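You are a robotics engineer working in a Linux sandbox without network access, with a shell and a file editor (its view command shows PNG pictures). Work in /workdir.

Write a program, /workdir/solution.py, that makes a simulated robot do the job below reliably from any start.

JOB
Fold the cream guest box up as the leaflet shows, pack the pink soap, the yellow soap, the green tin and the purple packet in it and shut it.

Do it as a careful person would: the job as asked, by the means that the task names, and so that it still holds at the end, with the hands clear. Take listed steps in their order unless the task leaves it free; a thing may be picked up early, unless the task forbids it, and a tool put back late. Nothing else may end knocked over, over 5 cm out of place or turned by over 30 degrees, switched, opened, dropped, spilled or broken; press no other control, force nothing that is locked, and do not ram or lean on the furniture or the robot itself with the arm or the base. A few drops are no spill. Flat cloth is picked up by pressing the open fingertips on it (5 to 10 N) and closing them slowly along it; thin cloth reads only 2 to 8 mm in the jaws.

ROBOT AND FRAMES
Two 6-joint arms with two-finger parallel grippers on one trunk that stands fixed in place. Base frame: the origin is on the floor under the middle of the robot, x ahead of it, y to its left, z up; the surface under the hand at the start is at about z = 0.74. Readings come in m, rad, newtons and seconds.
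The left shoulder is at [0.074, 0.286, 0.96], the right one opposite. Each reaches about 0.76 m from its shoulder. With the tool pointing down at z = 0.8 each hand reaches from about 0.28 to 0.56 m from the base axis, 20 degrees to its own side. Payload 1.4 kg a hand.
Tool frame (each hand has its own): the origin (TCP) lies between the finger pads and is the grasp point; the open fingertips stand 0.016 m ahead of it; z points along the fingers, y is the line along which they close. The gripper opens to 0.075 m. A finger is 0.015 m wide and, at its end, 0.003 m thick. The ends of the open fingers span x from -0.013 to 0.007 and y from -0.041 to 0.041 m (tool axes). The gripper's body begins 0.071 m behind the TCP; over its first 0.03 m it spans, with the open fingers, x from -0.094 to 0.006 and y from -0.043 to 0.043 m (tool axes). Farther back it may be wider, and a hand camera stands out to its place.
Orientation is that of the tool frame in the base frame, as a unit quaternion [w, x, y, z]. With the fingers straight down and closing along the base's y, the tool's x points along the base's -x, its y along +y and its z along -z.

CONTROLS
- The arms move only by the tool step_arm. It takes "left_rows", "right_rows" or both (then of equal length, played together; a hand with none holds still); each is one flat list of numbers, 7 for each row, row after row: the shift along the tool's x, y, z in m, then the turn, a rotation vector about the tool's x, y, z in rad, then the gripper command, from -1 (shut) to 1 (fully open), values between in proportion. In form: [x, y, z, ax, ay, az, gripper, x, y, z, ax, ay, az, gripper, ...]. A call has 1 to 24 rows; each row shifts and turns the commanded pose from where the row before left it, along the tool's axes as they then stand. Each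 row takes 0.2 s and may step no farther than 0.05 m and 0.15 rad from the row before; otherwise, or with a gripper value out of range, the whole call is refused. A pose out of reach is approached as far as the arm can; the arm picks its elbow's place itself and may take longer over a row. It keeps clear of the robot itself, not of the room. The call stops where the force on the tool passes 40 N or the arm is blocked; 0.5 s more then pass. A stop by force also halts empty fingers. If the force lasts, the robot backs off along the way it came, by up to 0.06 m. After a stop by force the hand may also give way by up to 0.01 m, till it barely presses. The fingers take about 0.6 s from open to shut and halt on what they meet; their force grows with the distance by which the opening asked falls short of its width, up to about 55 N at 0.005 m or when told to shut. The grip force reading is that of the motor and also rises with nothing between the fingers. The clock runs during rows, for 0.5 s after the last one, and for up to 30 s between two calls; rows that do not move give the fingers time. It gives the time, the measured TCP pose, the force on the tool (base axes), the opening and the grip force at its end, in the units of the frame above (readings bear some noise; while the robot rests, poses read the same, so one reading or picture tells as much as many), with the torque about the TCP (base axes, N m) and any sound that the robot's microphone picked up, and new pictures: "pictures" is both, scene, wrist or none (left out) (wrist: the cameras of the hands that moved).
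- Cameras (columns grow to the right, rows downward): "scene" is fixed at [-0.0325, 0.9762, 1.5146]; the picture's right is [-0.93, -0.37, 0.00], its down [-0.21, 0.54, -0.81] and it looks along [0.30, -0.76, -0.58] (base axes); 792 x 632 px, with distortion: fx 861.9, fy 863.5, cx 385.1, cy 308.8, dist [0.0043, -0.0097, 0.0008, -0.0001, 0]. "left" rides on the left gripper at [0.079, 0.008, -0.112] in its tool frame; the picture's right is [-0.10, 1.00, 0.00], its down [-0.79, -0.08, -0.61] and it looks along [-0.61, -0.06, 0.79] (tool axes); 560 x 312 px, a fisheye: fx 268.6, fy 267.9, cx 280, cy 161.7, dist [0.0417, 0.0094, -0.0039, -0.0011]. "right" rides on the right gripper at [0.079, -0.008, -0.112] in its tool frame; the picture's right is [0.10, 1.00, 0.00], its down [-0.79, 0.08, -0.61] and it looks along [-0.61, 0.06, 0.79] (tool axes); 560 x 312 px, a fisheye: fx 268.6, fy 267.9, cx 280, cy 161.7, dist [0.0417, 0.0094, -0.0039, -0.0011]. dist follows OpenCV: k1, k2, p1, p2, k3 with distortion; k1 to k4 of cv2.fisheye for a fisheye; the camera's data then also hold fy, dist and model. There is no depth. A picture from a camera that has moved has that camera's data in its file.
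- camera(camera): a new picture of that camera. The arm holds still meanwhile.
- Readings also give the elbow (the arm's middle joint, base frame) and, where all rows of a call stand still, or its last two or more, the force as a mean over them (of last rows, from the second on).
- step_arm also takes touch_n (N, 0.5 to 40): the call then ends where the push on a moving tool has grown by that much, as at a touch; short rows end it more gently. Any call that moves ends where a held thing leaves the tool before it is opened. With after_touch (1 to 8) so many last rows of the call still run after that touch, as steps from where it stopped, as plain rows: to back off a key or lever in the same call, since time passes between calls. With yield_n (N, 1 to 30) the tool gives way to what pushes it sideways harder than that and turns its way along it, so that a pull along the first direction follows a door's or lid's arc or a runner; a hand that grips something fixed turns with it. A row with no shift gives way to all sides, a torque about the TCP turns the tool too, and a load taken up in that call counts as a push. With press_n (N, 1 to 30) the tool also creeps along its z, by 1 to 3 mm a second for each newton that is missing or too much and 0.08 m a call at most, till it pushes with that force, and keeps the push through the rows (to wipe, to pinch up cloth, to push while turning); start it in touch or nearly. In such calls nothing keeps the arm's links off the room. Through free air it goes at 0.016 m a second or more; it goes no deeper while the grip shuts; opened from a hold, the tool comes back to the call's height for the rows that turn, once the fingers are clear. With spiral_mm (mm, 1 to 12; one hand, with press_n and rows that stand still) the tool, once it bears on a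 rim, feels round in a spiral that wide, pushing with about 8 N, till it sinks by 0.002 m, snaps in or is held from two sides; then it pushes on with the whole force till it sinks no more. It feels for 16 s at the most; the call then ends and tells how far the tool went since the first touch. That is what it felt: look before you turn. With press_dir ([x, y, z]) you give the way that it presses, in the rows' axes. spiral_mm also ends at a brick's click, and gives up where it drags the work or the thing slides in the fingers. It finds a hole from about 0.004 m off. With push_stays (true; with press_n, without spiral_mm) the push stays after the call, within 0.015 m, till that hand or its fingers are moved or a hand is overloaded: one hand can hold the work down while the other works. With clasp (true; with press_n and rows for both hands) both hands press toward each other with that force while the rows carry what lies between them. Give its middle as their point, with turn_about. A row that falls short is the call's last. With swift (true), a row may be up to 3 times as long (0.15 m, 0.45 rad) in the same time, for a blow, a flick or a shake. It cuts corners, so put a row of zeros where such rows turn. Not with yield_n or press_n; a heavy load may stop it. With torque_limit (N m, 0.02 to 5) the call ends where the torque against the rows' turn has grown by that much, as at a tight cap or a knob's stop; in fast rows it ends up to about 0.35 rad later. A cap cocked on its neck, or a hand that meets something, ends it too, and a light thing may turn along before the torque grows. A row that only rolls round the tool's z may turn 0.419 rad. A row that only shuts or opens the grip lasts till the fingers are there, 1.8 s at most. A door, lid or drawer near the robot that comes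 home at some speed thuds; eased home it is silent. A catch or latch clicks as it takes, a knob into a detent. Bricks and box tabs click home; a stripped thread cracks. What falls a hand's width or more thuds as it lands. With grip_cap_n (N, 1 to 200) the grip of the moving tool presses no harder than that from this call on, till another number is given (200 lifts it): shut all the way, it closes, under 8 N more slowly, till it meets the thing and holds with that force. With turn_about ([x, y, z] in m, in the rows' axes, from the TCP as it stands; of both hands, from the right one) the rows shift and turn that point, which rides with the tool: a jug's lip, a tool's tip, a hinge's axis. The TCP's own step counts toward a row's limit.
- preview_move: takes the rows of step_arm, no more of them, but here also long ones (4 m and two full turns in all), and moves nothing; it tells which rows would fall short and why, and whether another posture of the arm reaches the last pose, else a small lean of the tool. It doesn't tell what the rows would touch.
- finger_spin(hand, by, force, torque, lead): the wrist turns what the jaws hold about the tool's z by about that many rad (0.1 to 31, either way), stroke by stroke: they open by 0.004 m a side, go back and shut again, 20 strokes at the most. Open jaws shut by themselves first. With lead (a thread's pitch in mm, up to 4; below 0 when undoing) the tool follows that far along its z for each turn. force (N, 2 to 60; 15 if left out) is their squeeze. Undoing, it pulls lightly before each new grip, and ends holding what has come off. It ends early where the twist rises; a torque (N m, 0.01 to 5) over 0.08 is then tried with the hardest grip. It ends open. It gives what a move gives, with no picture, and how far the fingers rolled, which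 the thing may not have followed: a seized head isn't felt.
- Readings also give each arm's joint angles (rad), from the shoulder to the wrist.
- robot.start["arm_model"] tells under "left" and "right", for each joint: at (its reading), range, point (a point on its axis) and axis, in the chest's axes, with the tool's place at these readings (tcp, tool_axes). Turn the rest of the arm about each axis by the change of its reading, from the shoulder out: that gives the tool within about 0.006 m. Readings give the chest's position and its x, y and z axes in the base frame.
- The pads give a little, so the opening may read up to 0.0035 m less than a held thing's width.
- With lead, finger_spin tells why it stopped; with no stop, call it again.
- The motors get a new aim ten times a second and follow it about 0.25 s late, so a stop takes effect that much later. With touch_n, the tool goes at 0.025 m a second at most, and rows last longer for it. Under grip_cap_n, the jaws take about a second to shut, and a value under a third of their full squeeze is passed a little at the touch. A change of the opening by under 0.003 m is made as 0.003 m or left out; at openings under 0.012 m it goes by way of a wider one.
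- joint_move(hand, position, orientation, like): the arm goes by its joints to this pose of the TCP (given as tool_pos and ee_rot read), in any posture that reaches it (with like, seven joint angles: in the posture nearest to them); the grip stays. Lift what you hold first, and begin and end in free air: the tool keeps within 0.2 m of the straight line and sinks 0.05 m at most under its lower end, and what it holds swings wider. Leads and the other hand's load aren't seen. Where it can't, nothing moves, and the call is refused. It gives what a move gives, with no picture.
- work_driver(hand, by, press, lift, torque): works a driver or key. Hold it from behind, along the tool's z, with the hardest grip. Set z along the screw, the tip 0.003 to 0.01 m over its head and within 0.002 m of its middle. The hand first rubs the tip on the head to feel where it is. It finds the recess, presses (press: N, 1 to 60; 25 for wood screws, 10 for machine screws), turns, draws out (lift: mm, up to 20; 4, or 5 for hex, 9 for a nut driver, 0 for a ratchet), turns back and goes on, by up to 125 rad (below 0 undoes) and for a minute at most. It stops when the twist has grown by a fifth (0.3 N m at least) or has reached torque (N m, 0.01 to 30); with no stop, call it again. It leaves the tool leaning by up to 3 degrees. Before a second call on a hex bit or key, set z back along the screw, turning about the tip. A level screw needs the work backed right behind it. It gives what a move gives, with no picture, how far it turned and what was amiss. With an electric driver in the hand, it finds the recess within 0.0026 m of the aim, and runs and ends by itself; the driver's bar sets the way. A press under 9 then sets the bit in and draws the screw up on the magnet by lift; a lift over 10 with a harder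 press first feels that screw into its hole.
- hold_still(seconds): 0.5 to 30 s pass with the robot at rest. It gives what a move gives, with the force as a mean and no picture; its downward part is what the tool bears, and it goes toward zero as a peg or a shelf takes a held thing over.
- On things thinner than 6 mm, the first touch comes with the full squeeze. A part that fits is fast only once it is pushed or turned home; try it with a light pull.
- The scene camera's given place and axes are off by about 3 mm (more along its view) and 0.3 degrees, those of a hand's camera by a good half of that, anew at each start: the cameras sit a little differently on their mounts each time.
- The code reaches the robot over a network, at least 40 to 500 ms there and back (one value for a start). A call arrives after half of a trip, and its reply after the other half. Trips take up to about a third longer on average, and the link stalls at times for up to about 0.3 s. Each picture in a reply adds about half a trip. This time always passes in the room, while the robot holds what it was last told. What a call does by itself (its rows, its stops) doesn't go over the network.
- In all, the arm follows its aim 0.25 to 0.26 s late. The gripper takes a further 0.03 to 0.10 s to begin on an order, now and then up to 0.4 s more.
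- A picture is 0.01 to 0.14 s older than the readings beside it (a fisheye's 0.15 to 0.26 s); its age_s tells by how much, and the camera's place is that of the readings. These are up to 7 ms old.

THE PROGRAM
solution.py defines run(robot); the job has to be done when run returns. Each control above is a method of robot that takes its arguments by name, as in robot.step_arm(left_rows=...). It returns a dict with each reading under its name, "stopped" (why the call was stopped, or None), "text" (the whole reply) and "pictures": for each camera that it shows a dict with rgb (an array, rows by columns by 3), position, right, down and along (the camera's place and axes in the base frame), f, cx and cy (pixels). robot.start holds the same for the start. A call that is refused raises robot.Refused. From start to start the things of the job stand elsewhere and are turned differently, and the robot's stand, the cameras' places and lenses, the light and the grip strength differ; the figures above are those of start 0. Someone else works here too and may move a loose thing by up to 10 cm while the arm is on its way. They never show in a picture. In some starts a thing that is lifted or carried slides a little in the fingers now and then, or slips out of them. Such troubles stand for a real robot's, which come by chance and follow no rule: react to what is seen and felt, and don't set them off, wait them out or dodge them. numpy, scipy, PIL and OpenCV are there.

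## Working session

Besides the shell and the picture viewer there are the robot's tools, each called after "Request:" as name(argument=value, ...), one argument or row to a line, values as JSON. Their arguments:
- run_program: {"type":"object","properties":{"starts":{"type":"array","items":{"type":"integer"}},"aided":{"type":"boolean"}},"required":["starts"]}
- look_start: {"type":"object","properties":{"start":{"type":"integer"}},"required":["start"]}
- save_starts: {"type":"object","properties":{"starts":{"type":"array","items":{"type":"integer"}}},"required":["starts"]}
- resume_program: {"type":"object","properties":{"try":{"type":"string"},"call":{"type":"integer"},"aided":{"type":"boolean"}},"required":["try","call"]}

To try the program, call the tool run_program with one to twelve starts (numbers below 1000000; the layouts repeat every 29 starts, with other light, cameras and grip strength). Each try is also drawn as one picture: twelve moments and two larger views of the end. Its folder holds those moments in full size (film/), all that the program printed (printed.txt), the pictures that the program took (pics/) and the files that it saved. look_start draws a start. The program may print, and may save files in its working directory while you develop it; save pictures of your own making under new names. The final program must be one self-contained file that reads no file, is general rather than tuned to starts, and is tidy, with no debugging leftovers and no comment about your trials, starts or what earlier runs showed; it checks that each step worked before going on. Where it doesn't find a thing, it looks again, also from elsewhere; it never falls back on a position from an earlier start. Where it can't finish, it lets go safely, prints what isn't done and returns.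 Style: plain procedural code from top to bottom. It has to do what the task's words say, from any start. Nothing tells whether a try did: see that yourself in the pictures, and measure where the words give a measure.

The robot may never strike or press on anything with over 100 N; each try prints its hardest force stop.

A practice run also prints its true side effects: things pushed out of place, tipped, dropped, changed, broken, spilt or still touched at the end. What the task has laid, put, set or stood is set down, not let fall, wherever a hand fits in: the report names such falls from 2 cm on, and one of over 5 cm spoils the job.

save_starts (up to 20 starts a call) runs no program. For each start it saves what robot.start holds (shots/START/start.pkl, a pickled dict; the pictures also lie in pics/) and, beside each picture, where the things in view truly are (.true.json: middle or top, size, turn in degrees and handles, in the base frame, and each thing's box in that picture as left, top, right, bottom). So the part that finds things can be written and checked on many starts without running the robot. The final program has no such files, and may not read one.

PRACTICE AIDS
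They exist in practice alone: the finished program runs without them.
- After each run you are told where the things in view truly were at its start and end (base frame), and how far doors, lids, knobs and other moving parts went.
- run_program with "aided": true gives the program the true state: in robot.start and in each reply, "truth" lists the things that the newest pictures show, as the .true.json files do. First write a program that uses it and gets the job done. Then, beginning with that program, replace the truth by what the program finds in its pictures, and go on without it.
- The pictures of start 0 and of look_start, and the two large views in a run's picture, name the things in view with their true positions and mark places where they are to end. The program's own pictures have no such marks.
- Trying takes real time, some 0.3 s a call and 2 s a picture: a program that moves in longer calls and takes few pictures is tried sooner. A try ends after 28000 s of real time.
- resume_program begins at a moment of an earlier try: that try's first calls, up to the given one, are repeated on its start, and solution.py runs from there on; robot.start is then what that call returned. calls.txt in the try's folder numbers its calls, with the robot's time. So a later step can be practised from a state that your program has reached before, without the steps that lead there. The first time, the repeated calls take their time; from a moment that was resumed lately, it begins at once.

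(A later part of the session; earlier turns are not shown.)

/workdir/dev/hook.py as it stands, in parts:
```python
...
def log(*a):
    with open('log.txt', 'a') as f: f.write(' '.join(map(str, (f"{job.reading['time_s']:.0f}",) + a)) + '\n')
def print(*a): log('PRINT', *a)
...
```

```bash
cd /workdir && python3 - <<'E'
import glob,re
# every turn_up scoop: look before, the last approach and the shut
for f in sorted(glob.glob('runs/067_start*/log.txt')):
    L=open(f).read().split('\n'); st=f.split('start')[1].split('/')[0]
    i=0; last=''
    while i<len(L):
        if 'LOOK' in L[i]: last=L[i]
        if ' . scoop l:' in L[i]:
            j=i
            while ' . scoop' in L[j] or '!!' in L[j]: j+=1
            S=[l for l in L[i:j] if 'scoop' in l]
            ok='MISS' if 'between the fingers' in L[j] else L[j].split()[2][:6]
            w=last.split()
            if ok in('MISS','turn_u') and not (st=='115' and int(w[0])>790) and not (st=='112' and int(w[0])>480):
                f2=lambda l:' '.join(l.split()[3:5])[2:]
                est=[x for x in w[5:] if re.match(r'(LS|RS|lw|rw|fl)=',x)]
                print(st,w[0],ok,w[3],est[-1:] ,'|',f2(S[-3]) if len(S)>2 else '','|',f2(S[-2]),' '.join(x for x in S[-2].split()[6:] if '=' in x),'|',' '.join(x for x in S[-1].split()[5:] if 'box' not in x))
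            i=j
        else: i+=1
E
```

```text
100 162 MISS e-0.8,-0.5,0.1 ['LS=17(18)'] | -126.8,-0.6,1.3 F-5,1,7 | -117.0,-0.9,3.3 F-0,-1,0  | g0.0/43 LS=12
100 201 turn_u e-1.1,-1.1,-0.4 ['LS=24(25)'] | -122.4,-0.7,2.0 F-6,2,8 | -112.0,0.1,3.9 F-2,-0,-0  | g2.4/20 LS=49
100 340 MISS e-0.0,2.1,0.1 ['RS=17(19)'] | 133.5,-0.7,1.0 F3,-1,4 | 120.6,0.0,2.4 F6,-3,-1 RS=14 | g0.0/46
100 381 turn_u e-0.6,1.6,0.1 ['RS=15(17)'] | 132.3,-0.4,1.5 F6,-1,2 | 120.2,-0.9,1.4 F1,-0,-0 RS=16 | g2.4/22 RS=77
100 930 turn_u e0.8,0.3,0.5 ['lw=19(18)'] | -124.0,178.1,0.2 F-1,2,8 | -111.7,177.2,2.2 F-1,-0,-1 lw=13 | g1.9/59 lw=81
100 1016 turn_u e0.8,-0.2,0.4 ['rw=15(16)'] | 119.7,176.1,0.6 F2,-0,2 | 110.4,176.7,2.5 F1,-0,-0  | g1.9/60 rw=71
100 1105 turn_u e1.1,0.0,0.2 ['fl=20(19)'] | -0.1,259.6,2.6 F-0,2,2 | 0.2,251.8,4.0 F1,2,-1  | g2.7/11 LID=3 fl=48
104 157 MISS e1.5,0.6,0.2 ['RS=14(13)'] | 132.0,-0.8,-2.1 F0,-1,2 | 119.0,-0.6,0.8 F2,-0,0  | g0.0/35 RS=10
104 193 turn_u e0.3,0.5,0.0 ['RS=26(23)'] | 124.8,-0.4,-1.7 F1,-1,4 | 114.6,-1.0,4.2 F1,1,-0  | g2.2/51 RS=67
104 337 MISS e0.5,-0.2,0.2 ['LS=22(22)'] | -133.7,1.4,2.0 F-0,-0,6 | -120.6,1.2,4.1 F-0,0,-0  | g0.0/39
104 373 MISS e0.9,0.2,0.7 ['LS=26(26)'] | -134.5,0.7,2.7 F-1,-0,5 | -120.1,0.6,5.7 F-1,0,0 LS=19 | g0.0/39
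104 389 turn_u e1.1,-0.3,0.5 ['LS=19(19)'] | -133.4,0.7,-1.1 F-1,0,3 | -120.5,0.9,1.0 F-1,-0,0  | g2.2/51 LS=74
104 890 MISS e1.3,-0.7,0.8 ['lw=14(11)'] | -122.6,177.4,-1.8 F-1,1,5 | -112.5,176.7,1.3 F-2,-1,-0  | g0.0/35 lw=9
104 926 turn_u e1.8,-0.2,1.0 ['lw=26(22)'] | -118.6,177.3,-1.5 F-1,2,5 | -109.6,177.9,1.3 F-1,1,-1  | g3.6/12 lw=68
104 1008 MISS e0.7,0.8,0.9 ['rw=19(19)'] | 118.8,178.2,-2.5 F0,0,1 | 109.4,179.7,1.2 F2,-1,-0  | g0.0/40 rw=15
104 1046 turn_u e0.4,1.4,0.2 ['rw=17(17)'] | 118.2,177.3,-2.7 F-0,0,0 | 109.8,178.4,1.0 F2,0,-1 rw=18 | g2.0/51 rw=75
104 1134 turn_u e-0.5,1.2,0.8 ['fl=13(17)'] | -1.4,264.5,-0.7 F0,2,1 | -1.3,253.0,0.6 F2,1,-1  | g2.5/18 LID=4 fl=46
109 192 MISS e-0.1,0.6,0.2 ['LS=14(15)'] | -130.5,0.5,1.6 F-3,2,5 | -118.5,1.3,2.8 F0,-0,0  | g0.0/37 LS=12
109 233 turn_u e0.3,0.8,-0.3 ['LS=25(25)'] | -128.8,0.2,11.7 F-0,1,2 | -111.8,0.3,4.7 F0,-0,0  | g2.5/17 LS=49
109 367 turn_u e0.3,-0.5,0.1 ['RS=17(18)'] | 133.5,-1.6,-0.5 F-1,1,2 | 119.6,-1.5,-0.2 F2,-0,2  | g2.0/52 RS=78
109 889 turn_u e-1.0,0.1,0.0 ['lw=21(19)'] | -121.3,176.2,-2.5 F-1,0,1 | -111.0,177.2,-0.0 F-1,0,0  | g2.0/52 lw=76
109 977 turn_u e-1.5,-0.7,-0.2 ['rw=20(19)'] | 118.0,179.4,0.4 F2,-1,3 | 108.2,178.4,1.3 F2,0,-1  | g2.0/52 rw=71
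109 1066 turn_u e-1.2,-0.9,-0.5 ['fl=21'] | -1.5,261.1,2.1 F0,3,4 | -0.5,251.5,3.9 F-0,0,-0  | g2.5/18 LID=2 fl=49
112 158 turn_u e-0.8,-0.6,0.3 ['LS=18(17)'] | -128.8,-2.2,-0.3 F-4,-1,8 | -116.0,0.5,3.0 F0,-0,1  | g2.9/53 LS=36
112 276 MISS e0.9,-0.4,-0.4 ['RS=14(17)'] | 133.0,0.9,0.8 F2,1,2 | 124.1,-0.1,5.5 F3,-1,1 BW=-0 | g0.0/36 RS=12
112 309 MISS e1.4,-0.5,0.0 ['RS=21(24)'] | 131.1,-0.8,1.5 F0,-0,2 | 121.3,0.2,7.0 F2,-1,1 BW=-0 | g0.0/42 RS=17
112 343 MISS e0.9,-0.7,0.3 ['RS=23(26)'] | 129.7,-0.5,1.9 F-0,1,2 | 120.1,-0.4,7.2 F2,-0,2 RS=13 BW=0 | g0.0/41 RS=19
112 377 MISS e1.7,-0.7,-0.6 ['RS=16(19)'] | 132.9,0.2,0.8 F-0,-1,2 | 123.8,-0.2,6.6 F2,-1,1 BW=0 | g0.0/42 RS=19
112 411 turn_u e1.3,0.6,-0.2 ['RS=14(19)'] | 135.6,2.4,0.2 F1,1,2 | 124.0,0.4,4.8 F1,0,2  | g2.5/54 RS=51 BW=0
112 429 turn_u e0.6,-1.1,-0.1 ['RS=38(36)'] | 126.0,1.5,17.8 F-3,2,0 | 111.0,2.1,9.8 F2,-0,-0  | g2.1/54 RS=53
112 446 turn_u e1.4,-0.3,-0.2 ['RS=36(35)'] | 125.0,0.2,16.7 F4,-0,-0 | 108.6,0.5,11.5 F2,-1,0  | g1.9/54 RS=59
115 148 MISS e-1.2,-1.8,-0.7 ['LS=14(17)'] | -128.2,-1.8,2.1 F-2,0,4 | -118.2,-1.3,5.8 F-0,0,1  | g0.0/39 LS=12
115 189 turn_u e-1.0,-2.8,-0.5 ['LS=23(24)'] | -124.7,-0.2,2.1 F-6,-2,12 | -114.7,-0.8,4.4 F-1,-0,1  | g2.4/20 LS=51
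115 322 turn_u e2.2,-1.7,-0.8 ['RS=16(18)'] | 131.8,-0.0,-1.2 F1,-1,2 | 119.2,0.3,0.4 F3,-0,-0  | g2.1/58 RS=75
115 701 turn_u e-2.4,3.8,-0.3 ['lw=25(27)'] | -120.5,176.8,2.4 F-2,1,7 | -109.3,177.8,3.6 F-1,-0,1  | g2.4/18 lw=76
88 143 turn_u e0.2,-0.9,-0.3 ['LS=19(18)'] | -128.3,3.3,2.0 F-4,1,6 | -114.9,0.5,2.4 F-2,0,1  | g2.2/52 LS=49
88 266 turn_u e1.0,-0.3,0.0 ['RS=18(18)'] | 132.1,1.4,0.3 F1,-0,3 | 118.3,2.1,1.0 F1,-1,-1  | g2.2/51 RS=74
90 144 turn_u e1.0,-0.2,0.1 ['LS=18(18)'] | -126.3,3.0,1.5 F-3,1,4 | -115.1,2.4,3.9 F-0,1,-1  | g2.2/53 LS=45
90 270 turn_u e1.4,0.7,0.4 ['RS=17(18)'] | 130.7,1.7,-0.0 F-0,0,3 | 119.4,1.1,1.4 F1,-1,-1  | g2.2/53 RS=79
90 662 turn_u e1.0,-1.9,0.7 ['lw=22(19)'] | -119.4,176.6,-3.8 F-1,-1,2 | -108.4,177.2,-0.7 F-1,-0,0  | g3.1/13 lw=63
90 741 turn_u e2.0,0.1,1.1 ['rw=16(19)'] | 121.4,177.9,-0.2 F2,1,3 | 109.8,178.4,0.0 F2,-1,1  | g2.2/53 rw=73
90 822 turn_u e0.2,-0.7,0.4 ['fl=17(18)'] | 0.1,262.4,2.2 F0,2,2 | -0.5,251.0,2.2 F-1,1,-1  | g2.6/14 LID=3 fl=48
91 176 turn_u e1.2,0.0,0.3 ['LS=18(19)'] | -128.2,0.8,1.6 F-4,-1,5 | -115.3,0.3,3.6 F-1,-0,1  | g2.7/57 LS=42
91 306 turn_u e1.5,0.8,-0.3 ['RS=19(19)'] | 132.8,1.0,1.1 F-1,0,2 | 119.8,1.7,1.1 F2,-1,0  | g2.0/57 RS=82
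94 132 MISS e1.5,1.6,-0.8 ['LS=15(16)'] | -130.1,0.9,1.7 F-2,2,4 | -118.0,0.9,2.9 F-0,-0,-0  | g0.0/43 LS=12
94 167 turn_u e1.0,-0.3,-0.9 ['LS=15(16)'] | -129.8,1.0,1.9 F-4,1,4 | -117.1,1.2,3.6 F-0,-2,-1  | g1.6/59 LS=45
94 283 turn_u e1.0,1.3,-0.7 ['RS=14(15)'] | 134.4,1.1,-0.4 F2,-0,4 | 121.1,2.3,0.2 F6,-4,-1 RS=12 | g1.9/58 RS=78
94 654 turn_u e0.2,0.0,0.2 ['lw=24(18)'] | -118.5,177.4,-1.0 F-2,1,5 | -108.9,177.3,-0.6 F-2,2,-2 lw=17 | g3.0/16 lw=64
94 725 turn_u e1.2,0.9,0.1 ['rw=17(19)'] | 119.0,178.9,-1.4 F1,-0,2 | 109.9,178.7,1.4 F3,-1,-0  | g1.9/59 rw=72
94 799 turn_u e-1.1,1.8,-0.5 ['fl=18'] | -0.6,262.7,0.7 F2,3,3 | -0.5,253.1,2.1 F-0,0,-1  | g3.0/13 LID=3 fl=45
96 166 turn_u e1.9,1.0,0.8 ['RS=17(17)'] | 127.8,0.9,1.2 F2,-1,1 | 115.4,0.9,2.4 F1,-1,-1  | g2.2/51 RS=48
96 291 turn_u e-0.6,-0.6,0.8 ['LS=18(19)'] | -133.3,1.9,-0.7 F-1,-1,4 | -119.5,1.4,1.6 F-1,1,0  | g2.2/51 LS=75
96 673 turn_u e-3.4,-2.3,1.0 ['lw=19(19)'] | -116.8,177.9,-0.3 F-1,0,1 | -116.4,177.4,-2.5 F-0,1,0  | g27.5/0
96 691 turn_u e-0.9,-1.8,0.8 ['lw=20(19)'] | -108.9,177.4,3.2 F-6,3,10 | -106.5,178.0,4.2 F-1,-1,-0  | g2.2/52 lw=61
96 800 turn_u e-4.5,0.2,0.5 ['rw=19(19)'] | 119.2,178.0,-0.8 F3,1,4 | 109.0,177.3,-0.2 F3,0,-1  | g4.8/12 rw=62
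96 876 turn_u e-3.2,0.2,0.6 ['fl=16(18)'] | -0.6,263.9,2.1 F1,2,3 | -0.9,252.0,2.9 F1,1,0  | g2.5/20 LID=2 fl=49
97 179 turn_u e0.2,0.2,-0.0 ['RS=18(19)'] | 127.2,0.1,2.4 F4,1,5 | 114.6,-0.1,3.6 F1,-0,0  | g2.2/51 RS=50
97 321 MISS e0.1,-1.8,-0.5 ['LS=20(19)'] | -134.2,2.0,0.7 F-1,-0,6 | -120.2,1.4,3.1 F-0,-0,1 LS=14 | g0.0/38
97 360 turn_u e0.7,-2.0,-0.7 ['LS=28(27)'] | -129.5,1.0,11.9 F-1,-0,1 | -115.6,0.9,5.3 F-2,1,0  | g2.8/16 LS=69
97 865 turn_u e0.7,-2.3,0.0 ['lw=21(19)'] | -120.0,177.7,1.6 F-2,0,7 | -109.2,177.7,3.3 F-1,0,0 lw=19 | g2.2/51 lw=70
97 948 turn_u e-1.8,-1.2,-0.1 ['rw=19(19)'] | 120.0,179.4,1.5 F2,1,3 | 109.4,178.7,3.2 F4,1,-1  | g2.2/51 rw=73
97 1033 turn_u e-1.9,-0.8,-0.1 ['fl=17(18)'] | 0.4,264.0,3.5 F0,2,3 | -0.2,252.3,4.7 F1,1,-1  | g2.5/15 LID=2 fl=48
98 158 turn_u e-0.4,2.3,0.1 ['LS=16(18)'] | -127.8,-1.1,2.7 F-3,1,4 | -115.0,-1.3,4.5 F-0,-2,-0  | g2.7/59 LS=31
98 328 turn_u e1.3,0.9,0.8 ['RS=25(28)'] | 134.3,-0.7,1.9 F1,-1,3 | 119.7,0.0,2.7 F5,-2,-0  | g2.0/58 RS=88
98 712 turn_u e-1.3,-0.5,0.1 ['lw=16'] | -117.4,178.2,-0.2 F-5,1,7 | -108.4,176.9,0.8 F-1,0,0  | g2.5/24 BW=7 lw=54
98 786 turn_u e4.0,0.4,1.6 ['rw=19(19)'] | 120.0,177.7,-2.9 F1,1,4 | 111.0,177.9,0.3 F2,-1,-0  | g2.2/58 rw=80
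98 861 turn_u e-0.8,0.1,0.5 ['fl=15'] | -1.1,263.2,-0.4 F1,3,2 | 0.1,252.3,0.5 F0,-0,0  | g3.1/13 LID=4 fl=44
```

```bash
cd /workdir && export OMP_NUM_THREADS=1 OPENBLAS_NUM_THREADS=1 && python3 - <<'E'
import numpy as np, glob
np.set_printoptions(precision=1, suppress=True, linewidth=200)
for f in sorted(glob.glob('runs/067_start*/track.txt')):
    T=np.loadtxt(f)
    for h in (0,1):
        t=T[T[:,0]==h]; q=t[:,2:8]; hd=t[:,8:14]; e=t[:,14:20]*1e3
        b=[];l=[];r=[]
        for j in range(6):
            A=np.c_[np.ones(len(t)),hd[:,j]]; w=np.ones(len(t))
            for _ in range(5):
                c=np.linalg.lstsq(A*w[:,None],e[:,j]*w,rcond=None)[0]; res=e[:,j]-A@c; w=1/np.sqrt(1+(res/4)**2)
            b.append(c[0]);l.append(c[1]);r.append(np.median(abs(res))*1.48)
        print(f[14:17],'LR'[h],len(t),'bias',np.array(b),'lag',np.array(l),'res',np.array(r))
E
```

```text
100 L 122 bias [ 0.7  0.2  0.4 -0.4 -0.6  0.6] lag [0.2 0.7 0.1 0.7 1.2 1.3] res [2.9 5.  5.2 5.  3.  3.3]
100 R 94 bias [ 0.4 -2.3  3.  -1.5  0.1  0.2] lag [ 1.3  0.1 -1.  -1.   1.2  1.7] res [2.9 6.6 8.6 6.4 3.6 3.9]
104 L 134 bias [-1.4 -1.8  2.1 -0.3 -0.3 -1. ] lag [ 1.   1.3 -0.4 -1.5  1.4  1. ] res [2.9 5.2 6.1 6.  3.7 3.5]
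104 R 80 bias [ 1.5  0.7 -2.2  1.4  0.8  1.6] lag [-0.9  0.6  2.2  0.8  0.4  1.4] res [2.9 4.4 3.8 5.3 3.8 4. ]
109 L 119 bias [ 2.1  1.5  0.6 -0.6  1.4  1.9] lag [1.4 0.5 1.8 0.5 1.5 1.5] res [4.2 3.6 5.  4.1 2.8 3.8]
109 R 85 bias [ 0.6 -1.3  1.9 -1.8  0.3  0.5] lag [-0.2 -0.7  0.7 -0.   0.4  1.1] res [2.7 3.7 5.7 6.8 3.2 4.3]
112 L 82 bias [-0.7 -0.  -0.9  0.8  0.1  0.4] lag [ 0.6 -0.7  1.4 -0.3  1.4  3.1] res [4.4 5.4 9.  8.8 2.5 5.5]
112 R 35 bias [-0.4  0.1  0.6  0.9  0.8 -0.6] lag [-0.3  1.5  4.7  2.5 -0.9  1.1] res [1.7 4.7 5.9 4.5 2.5 2.7]
115 L 122 bias [ 0.5  0.1  1.  -0.2 -0.4  0.7] lag [ 0.3  0.3 -0.2 -0.8  2.4  0.8] res [2.6 4.3 4.6 4.7 2.9 3.8]
115 R 45 bias [ 0.6 -0.1  0.8  2.2  0.   0.6] lag [0.3 0.4 0.9 0.7 0.5 1.2] res [2.2 3.7 6.8 5.3 4.4 3.4]
88/ L 63 bias [-2.  -2.2  3.4 -1.9 -0.5 -1.1] lag [-0.   0.2  0.5  0.4  1.6  1.7] res [3.4 5.7 7.8 5.6 4.6 4.2]
88/ R 44 bias [-0.5  4.8 -1.4  0.1  0.1 -0.5] lag [0.  0.9 1.6 0.1 0.6 1.2] res [3.  5.3 4.5 6.6 3.  3.4]
90/ L 106 bias [-0.3 -0.3  2.5 -1.6 -0.  -2.1] lag [ 0.1 -0.8  1.3  0.   1.5  1.2] res [1.9 4.4 6.1 5.  3.8 3.7]
90/ R 94 bias [ 0.7  1.8  0.3 -1.4  0.6  0.1] lag [ 0.   0.7 -0.1 -1.7  1.2  0.5] res [2.2 5.  6.7 6.2 3.4 3.2]
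91/ L 70 bias [-1.   1.2  0.2 -1.1  1.6 -0.5] lag [-0.4  0.4  0.8  0.6  1.5  1.3] res [1.7 3.3 5.  4.8 3.8 2.8]
91/ R 48 bias [1.  0.7 0.5 0.8 0.7 1.1] lag [-0.   0.1  1.2 -1.9  1.   2. ] res [1.5 3.3 5.  6.1 3.7 3.8]
94/ L 111 bias [-1.7 -1.6  3.1 -2.5 -0.9  0. ] lag [-0.1  0.5  0.6  0.5  0.7  1.8] res [3.2 4.  6.9 5.9 3.4 4.4]
94/ R 90 bias [ 0.1 -0.3  1.  -0.3  0.4  0.5] lag [-0.7  0.1  1.1  0.2  1.2  1.2] res [1.8 3.3 5.  5.3 3.  4.4]
96/ L 113 bias [0.2 0.5 0.4 0.6 0.3 0.2] lag [-0.5  0.5  1.   0.1  1.   0.9] res [2.4 2.9 4.3 3.8 3.  2.7]
96/ R 86 bias [ 1.1  1.  -0.2  0.7 -0.2  0.4] lag [-0.5  0.6  1.2  0.2  0.6  0.8] res [1.9 3.2 4.6 5.  3.4 3.5]
97/ L 121 bias [-1.8 -0.3  0.   1.2 -1.  -1.2] lag [-0.3  0.5  0.1 -0.2  1.2  0.7] res [2.3 4.9 6.2 4.4 3.2 3. ]
97/ R 100 bias [ -5.6  -0.5  11.2 -15.4 -11.7  -2.9] lag [  3.1  -0.6  -8.3 -11.2   1.3   2.6] res [ 7.9  7.  16.  23.5 15.   6.7]
98/ L 118 bias [-0.3  2.5 -1.3 -0.8  0.5  0.1] lag [-0.6  0.6  1.5  1.2  0.8  1. ] res [2.  4.2 7.5 5.1 3.8 3.2]
98/ R 75 bias [ 0.2 -3.5  3.6  0.3 -0.5 -1.3] lag [ 0.5  0.1 -0.8 -0.6  0.9  2.3] res [2.  3.6 5.4 6.1 3.2 3.7]
```

```bash
cd /workdir && python3 - <<'E'
import numpy as np, glob
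np.set_printoptions(precision=0, suppress=True, linewidth=200)
for f in sorted(glob.glob('runs/067_start*/track.txt')):
    T=np.loadtxt(f)
    for h in (0,1):
        t=T[T[:,0]==h]; m=abs(t[:,14:20]).max(1)*1e3
        if (m>28).sum(): print(f[14:17],'LR'[h],' '.join(f'{a:.0f}:{b:.0f}' for a,b in zip(t[m>28,1],m[m>28]))[:200])
E
grep -n '!!' runs/067_start97/log.txt | cut -c1-170 | head -20
```

```text
100 L 717:33
100 R 92:34
109 R 1299:39
112 L 280:37 346:56 380:29 433:65 458:119 477:122 483:136 488:102 493:203 498:232 503:279 509:241 514:283 518:263 524:317 528:249 534:292 536:245
115 L 151:77 162:60
88/ L 513:30
88/ R 78:65 507:35
90/ R 83:46
91/ L 734:142
91/ R 726:92
94/ L 286:44
97/ R 110:40 815:41 838:44 1138:28 1143:34 1149:38 1152:36 1154:32 1182:84 1185:101 1189:31 1192:34 1221:28 1223:91 1227:29 1232:36 1256:33 1259:72 1261:59 1265:38 1296:32 1298:88 1301:77 1305:35 1323:30 13
98/ R 550:30
163:720    !! s ['stopped in row 5 (right hand): the held thing left the tool']
165:725    !! s ['stopped in row 3 (right hand): the held thing left the tool']
168:732    !! s ['stopped in row 3 (right hand): the held thing left the tool']
170:737    !! s ['stopped in row 3 (right hand): the held thing left the tool']
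174:744    !! s ['stopped in row 7 (right hand): the force on the tool passed its limit at 40 N (the readings are from after the stop)']
185:798    !! s ['heard: click, click']
```

```bash
cd /workdir && awk '$1>=405 && $1<=500' runs/067_start112/log.txt | grep -v " . scoop" | cut -c1-190 | head -30; grep -E "PLAN|SURVEY|!!" runs/067_start112/log.txt | cut -c1-200 | head -8; echo; awk '$1>=744 && $1<=840' runs/067_start97/log.txt | cut -c1-150 | head -30; grep -n "74[3-9]\.\|75[0-2]\." runs/067_start97/calls.txt | cut -c1-200 | head
```

```text
405 . pinch_up l:77.9,-6.9,-3.4 F2,-1,20 g38.2/0 box-2,1,-1 RS=26
406 . pinch_up l:79.8,-2.5,-3.0 F-0,-1,22 g39.0/0 box-2,1,-1 RS=16
408 . pinch_up l:81.3,-0.1,29.2 F2,-2,0 g52.0/0 box-2,1,-1 RS=19
411 LOOK19 369,149,-9 e1.3,0.6,-0.2 616/0.78/43  RS=14(19)
425 . turn_up l:78.2,3.4,34.4 F1,0,1 g2.9/54 box-22,0,1 RS=73
427 . turn_up l:113.4,1.8,58.3 F3,-1,-1 g35.5/0 box-22,-1,-0 RS=36
429 LOOK20 347,152,-9 e0.6,-1.1,-0.1 622/0.78/46  RS=38(36)
438    !! s ['stopped in row 9 (left hand): the held thing left the tool']
442 . turn_up l:74.0,0.8,23.2 F1,-1,-0 g0.0/42 box-50,4,-1 RS=35
444 . turn_up l:110.6,2.2,60.3 F-1,0,-1 g36.0/0 box-50,4,-1 
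446 LOOK21 297,165,-10 e1.4,-0.3,-0.2 105/0.16/6 581/0.77/44  RS=36(35)
465 . turn_up l:72.7,2.2,30.3 F-0,-1,2 g1.9/54 box-6,0,-0 RS=108
467 . turn_up l:112.7,0.8,61.2 F1,-2,-0 g36.0/0 box-4,1,-0 RS=54
470 LOOK22 292,167,-11 e2.1,-0.3,0.4 501/0.69/45  RS=55(54)
475    !! s ["left hand OOR: row 7 (row 7: the arm would meet the robot's body; short by 0.014 m and 0.0 rad)"]
477    !! s ["left hand OOR: row 4 (row 4: the arm would meet the robot's body; short by 0.013 m and 0.0 rad)"]
478 . grip_upri l:-54.0,-0.6,44.4 F0,0,1 g29.3/0 box2,-0,0 
478 PRINT slide_by_side was stopped: the left side is not between the fingers
482 . let_go l:-54.2,-0.6,96.0 F0,0,-1 g43.2/0 box2,-0,0 
483 LOOK23 294,168,-11 e0.3,-1.2,0.4 482/0.78/21  LS=82(82)
487    !! s ["left hand OOR: row 3 (row 3: the arm would meet the robot's body; short by 0.012 m and 0.0 rad)"]
488    !! s ["left hand OOR: row 2 (row 2: the arm would meet the robot's body; short by 0.003 m and 0.0 rad)"]
489 . grip_upri l:-75.4,-1.2,73.8 F-0,-1,2 g31.2/0  
489 PRINT slide_by_side was stopped: the left side is not between the fingers
492 . let_go l:-75.9,-0.7,123.0 F-0,1,-1 g45.1/0  
493 LOOK24 293,167,-11 e0.6,-0.9,0.5 496/0.79/40  LS=82(82)
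497    !! s ["left hand OOR: row 2 (row 2: the arm would meet the robot's body; short by 0.007 m and 0.0 rad)"]
498    !! s ["left hand OOR: row 3 (row 3: the arm would meet the robot's body; short by 0.005 m and 0.0 rad)"]
499 . grip_upri l:-83.2,-1.1,87.6 F0,-0,2 g31.2/0  
499 PRINT slide_by_side was stopped: the left side is not between the fingers
48 SURVEY 292 732
48 PLAN 482,156,-62 -> 345,150,-62 right side -90 work 380,145,0
70 PLAN 371,159,-62 -> 371,159,-62 left side 90 work 380,145,0
438    !! s ['stopped in row 9 (left hand): the held thing left the tool']
475    !! s ["left hand OOR: row 7 (row 7: the arm would meet the robot's body; short by 0.014 m and 0.0 rad)"]
477    !! s ["left hand OOR: row 4 (row 4: the arm would meet the robot's body; short by 0.013 m and 0.0 rad)"]
487    !! s ["left hand OOR: row 3 (row 3: the arm would meet the robot's body; short by 0.012 m and 0.0 rad)"]
488    !! s ["left hand OOR: row 2 (row 2: the arm would meet the robot's body; short by 0.003 m and 0.0 rad)"]

744 . lock_fron r:-9.2,-64.3,15.3 F-2,-0,-0 g8.7/31  
744    !! s ['stopped in row 7 (right hand): the force on the tool passed its limit at 40 N (the readings are from after the stop)']
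749 PRINT lock_front was stopped: stopped in row 7 (right hand): the force on the tool passed its limit at 40 N (the readings are from after the stop)
751 . let_go r:-27.1,-63.7,53.3 F-0,-0,-1 g26.7/0  WT=78 IW=101
764 LOOK29 379,148,0 e0.3,-2.1,0.3 504/0.66/2 551/0.52/1 552/0.52/5  FW=32(89) WT=41(78) IW=51(101)
787 . push_fron r:-10.5,-70.7,26.1 F-1,-6,1 g71.9/2 box0,-2,0 
791 . push_fron r:-12.0,-69.0,7.6 F4,2,1 g29.1/1  WT=79 IW=100
793 . lock_fron r:-11.3,-55.7,8.0 F-1,-1,0 g28.8/0  
794 . lock_fron r:-10.6,-59.8,10.7 F0,2,-1 g21.7/0  
795 . lock_fron r:-10.1,-61.7,10.5 F1,1,-1 g17.7/0  
797 . lock_fron r:-8.9,-63.9,11.5 F3,2,-1 g13.9/0 box0,-2,0 
798 . lock_fron r:-9.6,-65.6,11.0 F0,1,-1 g10.2/2 box0,-2,0 
798    !! s ['heard: click, click']
800 . lock_fron r:-9.8,-65.8,11.1 F0,-0,0 g9.0/24 box0,-2,0 WT=81
801 . lock_fron r:-9.8,-65.8,11.1 F0,0,-1 g9.0/25 box0,-2,0 
804 . lock_fron r:-13.8,-64.8,5.4 F-1,0,11 g10.2/1 box0,-2,0 
806 . lock_fron r:-13.9,-64.4,5.4 F-0,-2,15 g8.7/33 box0,-2,0 
808 . lock_fron r:-14.1,-63.9,5.1 F-2,-1,17 g9.6/0 box0,-2,0 
811 . lock_fron r:-12.2,-67.8,5.9 F-1,0,1 g29.5/0 box1,-2,0 IW=98
812 . lock_fron r:-8.8,-65.8,85.2 F-1,-0,-1 g29.5/0 box1,-2,0 
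815 LOOK30 380,147,0 e0.7,-0.8,0.3 526/0.69/8  FW=87(89) WT=87(81) IW=86(98)
823 . unpin l:-23.1,10.8,6.9 F0,1,7 g13.9/0  
827 . unpin l:-21.7,13.9,18.1 F2,-1,0 g16.1/0  
830 MARK fold_lid call 433
833 LOOK31 380,149,1 e0.3,-2.6,0.1 550/0.75/99  WT=88(81) IW=91(98)
840 . pin r:10.0,22.6,15.6 F-0,1,0 g0.0/35 box0,-3,0 
393:393 744.5 s step_arm
394:394 746.6 s step_arm
395:395 747.6 s joint_move
396:396 748.6 s joint_move
397:397 751.3 s step_arm
398:398 752.5 s step_arm
```

```bash
cd /workdir && awk '$1>=745 && $1<=830' runs/067_start115/log.txt | grep -E "LOOK|PRINT" | cut -c1-170; awk '$1>=1180' runs/067_start104/log.txt | grep -vE "FIND" | cut -c1-150 | tail -22; grep -h "LOOK" runs/067_start*/log.txt | python3 -c "
import sys,re
n=0;bad=[]
for l in sys.stdin:
    for k,a,b in re.findall(r'(\w+)=(-?\d+)\((-?\d+)\)',l):
        if k in('LS','RS','lw','rw','lfe','rfe','lbe','rbe','FW'):
            n+=1
            if abs(int(a)-int(b))>13: bad.append(f'{k}{a}({b})')
print(n,len(bad),' '.join(bad)[:900])"
```

```text
749 LOOK35 368,164,-2 e1.8,4.5,0.3 252/0.61/7  WT=88(82) IW=91(97) lw=96(90)
753 LOOK36 371,170,-2 e-0.0,-0.8,0.6 293/0.65/99  WT=88(82) IW=91(97) rw=-1(0)
770 LOOK37 367,166,-1 e2.8,3.1,-0.3 253/0.54/6 260/0.53/5  WT=88(82) IW=91(97) rw=78(18)
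779 LOOK38 371,170,-1 e-1.5,-0.8,-0.1 297/0.56/6  WT=88(82) IW=91(97) rw=90(18)
784 PRINT overbend was stopped: the right lid wing is not between the fingers
789 LOOK39 368,170,-2 e2.2,-0.8,0.3 267/0.54/9 264/0.54/9  WT=88(82) IW=91(97) rw=80(18)
801 PRINT overbend was stopped: the right lid wing is not between the fingers
806 LOOK40 368,170,-2 e2.9,-1.0,0.3 258/0.52/8 261/0.53/8  WT=88(82) IW=91(97) rw=81(18)
817 PRINT overbend was stopped: the right lid wing is not between the fingers
822 LOOK41 368,170,-2 e3.0,-1.1,0.4 262/0.53/8 262/0.53/8  WT=88(82) IW=91(97) rw=81(18)
1347 . set_down r:-24.8,-22.3,6.1 F0,-0,0 g52.4/0 box2,-7,0 
1349 . set_down r:-23.4,-29.9,63.0 F0,-0,-1 g52.4/0 box2,-7,0 
1364 . pick_up r:82.4,-293.5,35.9 F-1,0,0 g64.4/0 box2,-7,0 
1366 . pick_up r:81.9,-293.4,10.3 F1,0,-0 g64.4/0 box2,-7,0 
1370 . pick_up r:80.2,-293.9,8.4 F1,-0,-0 g42.0/6 box2,-7,0 
1371 . put_in_bo r:83.2,-293.1,62.8 F2,1,-2 g42.0/7 box2,-7,0 
1375 . put_in_bo r:15.6,28.6,62.1 F-1,-1,-1 g42.0/6 box2,-7,0 
1375 LOOK58 347,83,-6 e2.1,1.7,0.8 264/0.53/99 245/0.49/99  LS=89(84) FW=89(51) IW=91(62) rw=103(90)
1384 . put_in_bo r:14.8,27.3,34.0 F-1,-2,0 g42.0/6 box2,2,1 
1386 . catch_up r:14.0,30.7,32.1 F-2,-3,1 g42.0/7 box2,2,1 
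1387 . catch_up r:15.5,28.8,32.0 F1,0,0 g42.0/6 box2,2,1 
1389 . set_down r:15.7,29.5,8.2 F1,-0,2 g42.0/7 box2,2,1 
1390 . set_down r:15.4,29.2,6.3 F-0,-1,0 g51.8/0 box2,2,1 
1392 . set_down r:17.5,21.5,61.7 F0,2,-1 g51.8/0 box2,2,1 
1409 . pick_up r:15.7,-234.7,35.2 F0,-1,-0 g74.5/0 box2,2,1 
1411 . pick_up r:16.1,-234.4,9.5 F1,1,1 g74.5/0 box2,2,1 
1415 . pick_up r:14.3,-235.4,8.2 F0,0,-0 g49.0/10 box2,2,1 
1416 . put_in_bo r:17.1,-233.3,62.2 F-0,0,-1 g49.0/10 box2,2,1 
1419 . put_in_bo r:45.1,-21.8,61.8 F-1,-2,-0 g49.0/10 box2,2,1 
1448 LOOK59 347,83,-6 e2.1,1.7,0.8 234/0.44/99 233/0.44/99 298/0.43/99 297/0.43/99 473/0.44/99 408/0.40/99  LS=89(84) FW=89(51) WT=88(55) IW=91(62) rw
1448 PRINT not done: packing it, shutting it (the box cannot be made out)
1468 END cpu 207 
596 61 rfe0(-35) rbe0(-36) rfe-49(-35) FW89(52) FW89(55) FW89(55) FW89(55) FW89(55) FW89(55) FW89(56) FW89(56) FW89(56) FW89(56) FW89(56) FW89(56) FW89(56) FW89(56) FW89(56) FW89(56) FW89(56) FW89(56) FW89(56) FW89(56) FW89(57) FW89(51) FW89(51) FW89(51) FW89(51) FW89(51) FW24(89) rw78(18) rw90(18) rw80(18) rw81(18) rw81(18) rw86(18) rw84(18) rw78(18) FW32(89) FW89(52) FW89(56) FW89(56) FW89(56) FW89(56) FW89(56) FW89(56) FW89(56) FW89(56) FW89(56) FW89(56) FW89(56) FW89(56) FW89(56) FW89(57) FW89(57) FW89(49) FW89(49) FW89(49) FW89(49) FW89(49) FW89(49)
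```

```bash
cd /workdir && sed -n '/^def pick_up/,$p' src/80_pack.py
```

```text
def pick_up(name, place, yaw):
    heading, width = choose_grip(name, place, yaw)
    travel_over('right', np.r_[place[:2], 65], packing_attitude(heading), width + (12 if in_box(place) else 22))
    again = find_in_view(take_view('right'), name)
    if again and np.linalg.norm(again[0] - place) > 16:
        raise InterruptedError(f'the {name} has been moved')
    x, y, _ = into_box(place, box.pose)
    move('right', to((x, y, THING_TOP + 10)), WAIT, speed=15)
    catch_up('right', 2)
    move('right', to(np.r_[aimed_tip('right')[0][:2], GRIP_HEIGHT]), WAIT, speed=5, touch_n=14)
    arms['right'].squeeze = True
    move('right', to(gap=width), *[WAIT] * 6, grip_cap_n=7)
    check_held(name)


def set_down(name, height):
    move('right', to(np.r_[aimed_tip('right')[0][:2], height]), WAIT, WAIT, speed=7)
    check_held(name)
    arms['right'].squeeze = False
    move('right', to(gap=read_gap('right') + 10), WAIT, WAIT, WAIT, grip_cap_n=200)
    p, R = aimed_tip('right')
    move('right', to(p + [0, 0, 38] - 20 * R[:, 2]), speed=12)


def put_in_box(name):
    """Carry the held thing just clear of the front wall and set it down on its spot."""
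    x, y = THINGS[name].spot
    picked_at, gap = arms['right'].q, arms['right'].gap
    move('right', to(np.r_[aimed_tip('right')[0][:2], CARRY_HEIGHT]), speed=15)
    move('right', to((x, y, CARRY_HEIGHT), packing_attitude(90)), WAIT, speed=22, turn=6)
    check_held(name)
    look('right')
    if off_place() > 40:
        p, R = tip_at('right', picked_at, gap)
        move('right', to(np.r_[p[:2], CARRY_HEIGHT], R), WAIT, speed=22, turn=6)
        set_down(name, p[2] - 2)
        raise InterruptedError('the box has been moved')
    move('right', to((x, y, CARRY_HEIGHT), packing_attitude(90)), to((x, y, 36)), WAIT, speed=12)
    catch_up('right', 1.5)
    check_held(name)
    room.things[name] = from_box((x, y, THING_TOP), box.pose)
    set_down(name, CARD + 4)


def pack(name, place, yaw):
    pick_up(name, place, yaw)
    put_in_box(name)


def stand_by():
    """The left hand waits behind the lid."""
    rise('left', 150)
    travel_over('left', room.work_place + [0, 280, 200], attitude(-75, 25, 105))


def draw_box_nearer():
    """The right hand, which still pins the base, pulls the box to where it reaches all of the inside."""
    x, y, _ = room.work_place
    room.work_place = np.array([np.clip(room.near_edge + 92, min(x, 370), x), y - 70, 0])
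    stand_by()
    drag('right', room.work_place)
    look_from('right', (0, -20, 90), packing_attitude(90))


def pack_things():
    draw_box_nearer()
    for name in THINGS:
        for _ in range(6):
            if off_place() > 30:
                bring_to_work_place(20)
                stand_by()
            if carefully('right', pack, name, *find_thing(name)) and in_box(find_thing(name)[0]):
                break
        else:
            if not in_box(find_thing(name)[0]):
                raise RuntimeError(f'the {name} could not be packed')
```

```bash
cd /workdir && awk '$2>=470 && $2<=502' runs/067_start112/calls.txt | tr '\n' ';'; echo; python3 - <<'E'
import numpy as np
np.set_printoptions(precision=2, suppress=True, linewidth=200)
T=np.loadtxt('runs/067_start112/track.txt'); t=T[(T[:,0]==0)&(T[:,1]>425)&(T[:,1]<505)]
for r in t: print(int(r[1]),r[2:8],(r[14:20]*1e3).round())
T=np.loadtxt('runs/067_start97/track.txt'); t=T[(T[:,0]==1)&(T[:,1]>700)&(T[:,1]<1190)]
for r in t: print(int(r[1]),r[2:8],(r[14:20]*1e3).round())
E
cat dev/x4.py | head -30; cat runs/065_start0/log.txt | cut -c1-170 | head -24
```

```text
318 470.0 s camera;319 475.1 s step_arm;320 477.1 s step_arm;321 478.5 s step_arm;322 481.6 s step_arm;323 482.6 s step_arm;324 482.7 s camera;325 482.8 s camera;326 483.1 s camera;327 486.0 s step_arm;328 486.8 s joint_move;329 488.0 s step_arm;330 489.0 s step_arm;331 492.0 s step_arm;332 492.9 s step_arm;333 493.0 s camera;334 493.2 s camera;335 493.5 s camera;336 496.5 s step_arm;337 497.3 s joint_move;338 498.3 s step_arm;339 499.4 s step_arm;
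427 [ 0.51  0.67  1.51  0.85  1.54 -1.24] [ -4.   4. -14.   7.  -5.  -8.]
429 [ 0.51  0.67  1.43  0.93  1.54 -1.24] [-7. -0.  4. -2. -4. -7.]
432 [ 0.46  1.14  0.77  1.46  1.43 -1.31] [ -4.  -2.   5. -65.   6.  -7.]
445 [ 0.53  0.6   1.63  0.8   1.54 -1.22] [-3. -6.  8. -2. -3. -2.]
446 [ 0.52  0.59  1.56  0.88  1.54 -1.23] [-2. -4.  8. -2. -8. -4.]
457 [ 0.47  1.11  0.91  1.51  1.39 -1.33] [  -1.   -4.   11. -119.   -2.   -4.]
468 [ 0.58  0.43  1.89  0.71  1.54 -1.19] [-2. -6.  1.  9. -1. -1.]
469 [ 0.57  0.42  1.83  0.79  1.54 -1.2 ] [  2. -10.   9.  -2.  -1.   3.]
477 [ 0.98 -0.1   2.59  0.54  1.54 -0.8 ] [-122.   96. -114.   19.   -3. -118.]
482 [ 0.97 -0.18  2.51  0.71  1.54 -0.8 ] [-104.   63. -136.   76.   -2. -102.]
488 [ 0.97 -0.1   2.59  0.54  1.54 -0.8 ] [-52. -12. -87. 102.  -3. -46.]
492 [ 0.96 -0.18  2.5   0.71  1.54 -0.81] [ -30.  -50. -157.  203.   -0.  -32.]
498 [ 0.97 -0.1   2.59  0.54  1.54 -0.8 ] [ -22. -100. -131.  232.   -2.  -19.]
503 [ 0.97 -0.18  2.5   0.71  1.54 -0.81] [ -16.  -94. -191.  279.   -0.  -16.]
703 [0.91 0.34 1.87 0.39 1.63 0.13] [-1.  1. -4.  5.  4. -1.]
710 [ 0.64  0.44  2.14 -0.07  1.35  0.8 ] [-2. -0.  1. -1. -2.  1.]
752 [0.97 0.83 1.24 0.82 1.84 0.94] [-3. -4.  8. -7. -5. -2.]
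755 [0.9  0.34 1.87 0.39 1.63 0.13] [-1. -5.  7. -3. -4. -4.]
761 [0.9  0.31 1.81 0.48 1.63 0.13] [-1.  0.  0. -1. -2. -5.]
764 [0.73 0.48 1.51 0.97 1.7  1.16] [ 0.  3. -4.  5. -1. -0.]
783 [ 0.7   0.39  2.27 -0.3   1.29  0.94] [ 1.  5.  1. -6.  1.  3.]
815 [0.91 0.34 1.87 0.39 1.63 0.14] [-10. -21.  40. -41. -18.  -2.]
838 [0.83 0.87 1.45 0.18 1.31 1.34] [ -6. -13.  31. -44. -15.   3.]
1132 [ 0.74  0.8   1.84 -0.12  1.26  1.26] [ -3.   4.   4. -28. -17.  -7.]
1136 [ 0.74  0.75  1.84 -0.07  1.26  1.26] [ -6.   2.   7. -24. -23.  -3.]
1137 [0.74 0.66 1.82 0.03 1.26 1.26] [ -9.  -4.  12. -28. -24.  -5.]
1138 [0.74 0.65 1.82 0.05 1.26 1.26] [-10.   0.  15. -27. -26.  -4.]
1142 [ 0.83  0.67  1.48  0.64  1.27 -0.69] [-11. -16.  34. -30. -18.  -6.]
1149 [0.42 0.06 2.18 0.89 1.56 0.  ] [-25.  -1.  29. -38. -25. -29.]
1151 [0.31 0.25 1.96 0.92 1.56 0.  ] [-22.   3.  24. -36. -21. -23.]
1154 [ 0.21  0.06  2.46  0.3   1.24 -0.78] [-24.  22.  10. -32. -30. -19.]
1180 [ 0.97  0.72  1.46  0.56  1.33 -0.51] [ -9. -17.  23. -20. -12.  -4.]
1182 [1.01 0.95 0.83 1.34 1.56 0.  ] [ -7. -52.  84. -56.  -9. -10.]
1184 [1.01 1.05 0.65 1.42 1.56 0.  ] [-10. -58. 101. -63. -13. -10.]
1189 [0.42 0.06 2.18 0.89 1.56 0.  ] [-20.   3.  18. -31. -15. -31.]
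def run(robot):
    robot = Spy(robot); set_up(robot)
    def show(tag):
        r = job.reading
        log(tag, *[f"{h[0]} p{fmt(read_pose(h)[0],1)} cmd{fmt(arms[h].command[0],1)} F{fmt(r[h+'_wrist_force'],1)}" for h in HANDS], r['stopped'])
    box.pose = np.array([370., 145, 0])
    step_aside('left')
    pin('right', (70, -138, 0), attitude(15, 48, -85), 14); show('pinned')
    log(repr(robot.preview_move(right_rows=[0, 0, 0, 0, 0, 0, -1])))
    log(repr(robot.preview_move(left_rows=[0, 0, 0.5, 0, 0, 0, -1, 0, 0, 0.5, 0, 0, 0, -1])))
    travel('left', (-20, 15, 40), attitude(0, 25, 90), 0); move('left', to((-20, 15, 8))); show('near')
    cmd = {h: arms[h].command for h in HANDS}
    job.reading = robot.step_arm(left_rows=[0, 0, 0.005, 0, 0, 0, -1] * 6, touch_n=8); show('touch'); log(repr(job.reading['text'])); log(list(job.reading))
    def jm(h, c):
        x, y, z, w = Rotation.from_matrix(c[1]).as_quat()
        try:
            job.reading = robot.joint_move(hand=h, position=list((c[0] + TABLE) / 1e3), orientation=[w, x, y, z], like=list(job.reading[h + '_joint angles']))
            log(repr(job.reading['text'][:200]))
        except robot.Refused as e: log('refused', e)
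    jm('right', cmd['right']); show('jm right pushing')
    job.reading = robot.hold_still(seconds=1); show('still')
    job.reading = robot.step_arm(right_rows=[0, 0, 0, 0, 0, 0, -1] * 3); show('zero rows')
    jm('left', cmd['left']); show('jm left')
    job.reading = robot.step_arm(right_rows=[0, 0, 0, 0, 0, 0, -1] * 3); show('zero rows')
    jm('left', read_pose('left')); show('jm left in place'); arms['left'].command = read_pose('left')
    jm('right', cmd['right']); show('jm right pushing')
    rise('right', 60); show('risen'); log(measured_tip('right'), aimed_tip('right')[0])
8 . pin r:68.2,-137.8,9.7 F-1,-0,1 g0.0/40 box7,-46,-10 
11 . pin r:69.1,-139.1,-1.4 F-2,-2,16 g0.0/39 box7,-46,-10 
11 pinned l p293.4,431.4,196.6 cmd294.9,431.9,197.2 F-0.7,-0.6,-0.7 r p443.5,-5.0,10.6 cmd420.9,-37.8,-53.7 F-1.7,-1.9,15.7 None
11 {'stopped': None, 'text': 'every row is in reach', 'every row is in reach': '', 'truth': [{'name': 'cream guest box', 'centre': [0.377, 0.099, 0.742], 'size': [0.173, 
11 {'stopped': None, 'text': 'left hand would fall short: row 2 (row 2: joint 2 at its end (1 is at the shoulder); short by 0.414 m and 0.0 rad; no clear posture reaches 
17 . run l:-22.0,16.0,6.4 F-2,0,1 g0.0/41 box7,-46,-10 
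17 near l p352.2,166.8,22.8 cmd351.1,164.8,22.2 F-2.5,0.4,0.7 r p443.5,-4.9,10.8 cmd420.9,-37.8,-53.7 F-2.2,-1.3,16.9 None
17    !! ["stopped in row 4 (left hand): the force on the tool changed by as much as was asked; the commanded pose now lies on the row's line, as far along as the tool go
18 touch l p350.8,163.7,16.5 cmd351.1,164.8,22.2 F-0.5,0.6,0.6 r p443.5,-0.8,15.9 cmd420.9,-37.8,-53.7 F-0.1,0.2,-1.0 stopped in row 4 (left hand): the force on the tool 
18 "time_s: 18.5\nleft_tool_pos: [0.3508, 0.1637, 0.7565]\nleft_ee_rot: [-0.003, -0.002, 0.976, -0.219]\nleft_wrist_force: [-0.5, 0.6, 0.6]\nleft_ft_torque: [0.0, -0.03, 
18 ['stopped', 'text', 'time_s', 'left_tool_pos', 'left_ee_rot', 'left_wrist_force', 'left_ft_torque', 'left_gripper_width', 'left_gripper_force', 'left_joint angles', 'l
20 'time_s: 19.7\nleft_tool_pos: [0.3508, 0.1638, 0.7565]\nleft_ee_rot: [-0.003, -0.002, 0.976, -0.219]\nleft_wrist_force: [0.0, -0.3, 0.0]\nleft_ft_torque: [0.04, 0.02, 
20 jm right pushing l p350.8,163.8,16.5 cmd351.1,164.8,22.2 F0.0,-0.3,0.0 r p444.9,-4.4,10.7 cmd420.9,-37.8,-53.7 F-0.7,-0.9,15.6 None
22 still l p350.8,163.7,16.5 cmd351.1,164.8,22.2 F0.2,0.0,0.7 r p444.7,-4.2,10.9 cmd420.9,-37.8,-53.7 F-1.4,-0.8,15.7 None
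23 zero rows l p350.8,163.7,16.5 cmd351.1,164.8,22.2 F1.1,0.4,0.3 r p444.7,-4.2,10.9 cmd420.9,-37.8,-53.7 F-1.4,-0.2,14.7 None
24 'time_s: 24.3\nleft_tool_pos: [0.3502, 0.165, 0.7599]\nleft_ee_rot: [-0.005, -0.003, 0.976, -0.219]\nleft_wrist_force: [1.6, -0.2, -0.6]\nleft_ft_torque: [0.01, 0.01, 
24 jm left l p350.2,165.0,19.9 cmd351.1,164.8,22.2 F1.6,-0.2,-0.6 r p444.7,-4.3,10.9 cmd420.9,-37.8,-53.7 F-1.7,-0.6,14.4 None
26 zero rows l p350.1,164.9,19.8 cmd351.1,164.8,22.2 F0.1,0.4,-1.3 r p444.7,-4.2,10.9 cmd420.9,-37.8,-53.7 F0.0,-0.7,14.4 None
27 'time_s: 27.2\nleft_tool_pos: [0.35, 0.1648, 0.7597]\nleft_ee_rot: [-0.005, -0.003, 0.976, -0.219]\nleft_wrist_force: [-0.3, 0.2, 0.9]\nleft_ft_torque: [-0.02, -0.01, 
27 jm left in place l p350.0,164.8,19.7 cmd351.1,164.8,22.2 F-0.3,0.2,0.9 r p444.7,-4.2,10.9 cmd420.9,-37.8,-53.7 F0.0,-0.6,15.6 None
28 'time_s: 28.3\nleft_tool_pos: [0.35, 0.1648, 0.7597]\nleft_ee_rot: [-0.005, -0.003, 0.976, -0.219]\nleft_wrist_force: [-0.9, 0.0, -0.5]\nleft_ft_torque: [0.0, -0.01, -
28 jm right pushing l p350.0,164.8,19.7 cmd350.0,164.8,19.7 F-0.9,0.0,-0.5 r p444.7,-4.2,10.9 cmd420.9,-37.8,-53.7 F0.0,-0.2,15.5 None
31 risen l p350.0,164.8,19.7 cmd350.0,164.8,19.7 F-0.2,0.3,0.1 r p446.5,-1.8,78.3 cmd445.8,-0.6,81.0 F-0.7,0.0,-0.2 None
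31 [  71.4 -137.2   62. ] [  70. -138.   60.]
```

```bash
cd /workdir && awk '$2>=780 && $2<=816 && /joint/' runs/067_start97/calls.txt; grep -rh "joints allow" runs/*/log.txt runs/*/printed.txt 2>/dev/null | cut -c1-260 | head -3; sed -n '1,/^def pick_up/p' src/80_pack.py | grep -vE "^$" | sed -n '1,22p;62,110p'; grep -n -A12 "^def travel_over" src/*.py | cut -d- -f3- 
```

```text
   !! ["left joints allow a turn about the tool's z of: [1.396, -2.793]"]
   !! ["left joints allow a turn about the tool's z of: [1.396, -2.793]"]
   !! ["left joints allow a turn about the tool's z of: [1.396, -2.793]"]
# ---------------------------------------------------------------------------------- packing
# Colours are in L*a*b*. Each thing has its own spot in the box, with room for the fingers beside it.
THINGS = {'pink soap': SimpleNamespace(colour=(76, 16, 5), size=(43, 43), spot=(-43, 29)),
          'yellow soap': SimpleNamespace(colour=(76, -2, 42), size=(43, 43), spot=(-25, -23)),
          'green tin': SimpleNamespace(colour=(66, -27, 21), size=(42, 42), spot=(15, 29)),
          'purple packet': SimpleNamespace(colour=(68, 15, -13), size=(50, 34), spot=(44, -21))}
BACKGROUND = {'tray': (37, 18, 22), 'sheen on the tray': (60, 14, 18), 'card': (83, 1, 13),
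              'shaded card': (52, 4, 22), 'table': (65, 0, 3), 'wood': (75, 9, 31), 'white': (98, 0, 3),
              'black': (10, 3, 2), 'side of the packet': (15, 12, -8)}
THING_TOP = 25
GRIP_HEIGHT = 10        # of the fingertips, which are then 5 above the foot of a thing on the tray
CARRY_HEIGHT = 62
FINE_CELLS = np.array([[(x, y, THING_TOP) for y in range(-440, 360, 2)] for x in range(160, 700, 2)])
def likeness(view, name):
    """How surely (0 to 1) each pixel has the colour of this thing."""
    lab = cv2.cvtColor(cv2.GaussianBlur(view['rgb'].astype(np.float32) / 255, (0, 0), 0.8), cv2.COLOR_RGB2Lab)
    colours = np.float32([thing.colour for thing in THINGS.values()] + list(BACKGROUND.values()))
    distance = (((lab[:, :, None] - colours) * np.float32([0.3, 1, 1])) ** 2).sum(-1)
    weights = np.exp((distance.min(-1, keepdims=True) - distance) / 80)
    return weights[..., list(THINGS).index(name)] / weights.sum(-1) * ~view['hidden']
def template(size, yaw):
    """A thing seen from above: its own colour along its rim, round a label, and other colours outside."""
        if found and not (view['fisheye'] and unit(view['p'] - found[0])[2] > 0.92):
            found = find_in_view(view_from_above(found[0]), name)
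        if found:
            room.things[name] = found[0]
            return found
    raise RuntimeError(f'the {name} was not found')
def in_box(place):
    x, y, _ = into_box(place, box.pose)
    return abs(x) < 80 and abs(y) < 58
def packing_attitude(heading):
    """The right hand reaches into the box only if it leans, so it picks things up with the same lean."""
    return attitude(heading, 25, heading + 180)
def choose_grip(name, place, yaw):
    """The heading with which to take a thing, and the thing's width between the fingers."""
    length, width = THINGS[name].size
    turns = range(0, 360, 10 if length == width else 90)
    grips = [(wrapped(yaw + turn), length if turn % 180 else width) for turn in turns]
    wanted = box.pose[2] + (90 if in_box(place) else 60)
    for heading, across in sorted(grips, key=lambda grip: abs(wrapped(grip[0] - wanted))):
        R = packing_attitude(heading)
        if all(can_hold('right', np.r_[place[:2], z], R, np.zeros(3)) for z in (GRIP_HEIGHT, 70)):
            return heading, across
    raise RuntimeError(f'the {name} is out of reach')
def check_held(name):
    if not 16 < read_gap('right') < 58:
        raise InterruptedError(f'the {name} is not between the fingers')
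def pick_up(name, place, yaw):
src/50_cal.py:15:def travel_over(hand, p, R, gap=75):
    """Travel to a waypoint that is given in the robot's frame."""
    arms[hand].finger = 0
    rise(hand, min(p[2], 75))
    travel(hand, into_box(p, box.pose), rot_z(-box.pose[2]) @ R, gap)


def step_aside(hand):
    travel_over(hand, ASIDE[hand], attitude(0))


def match_blank(view):
    """Pair points on the flat blank's rim with pixels, though the camera's pose is some degrees off."""
```

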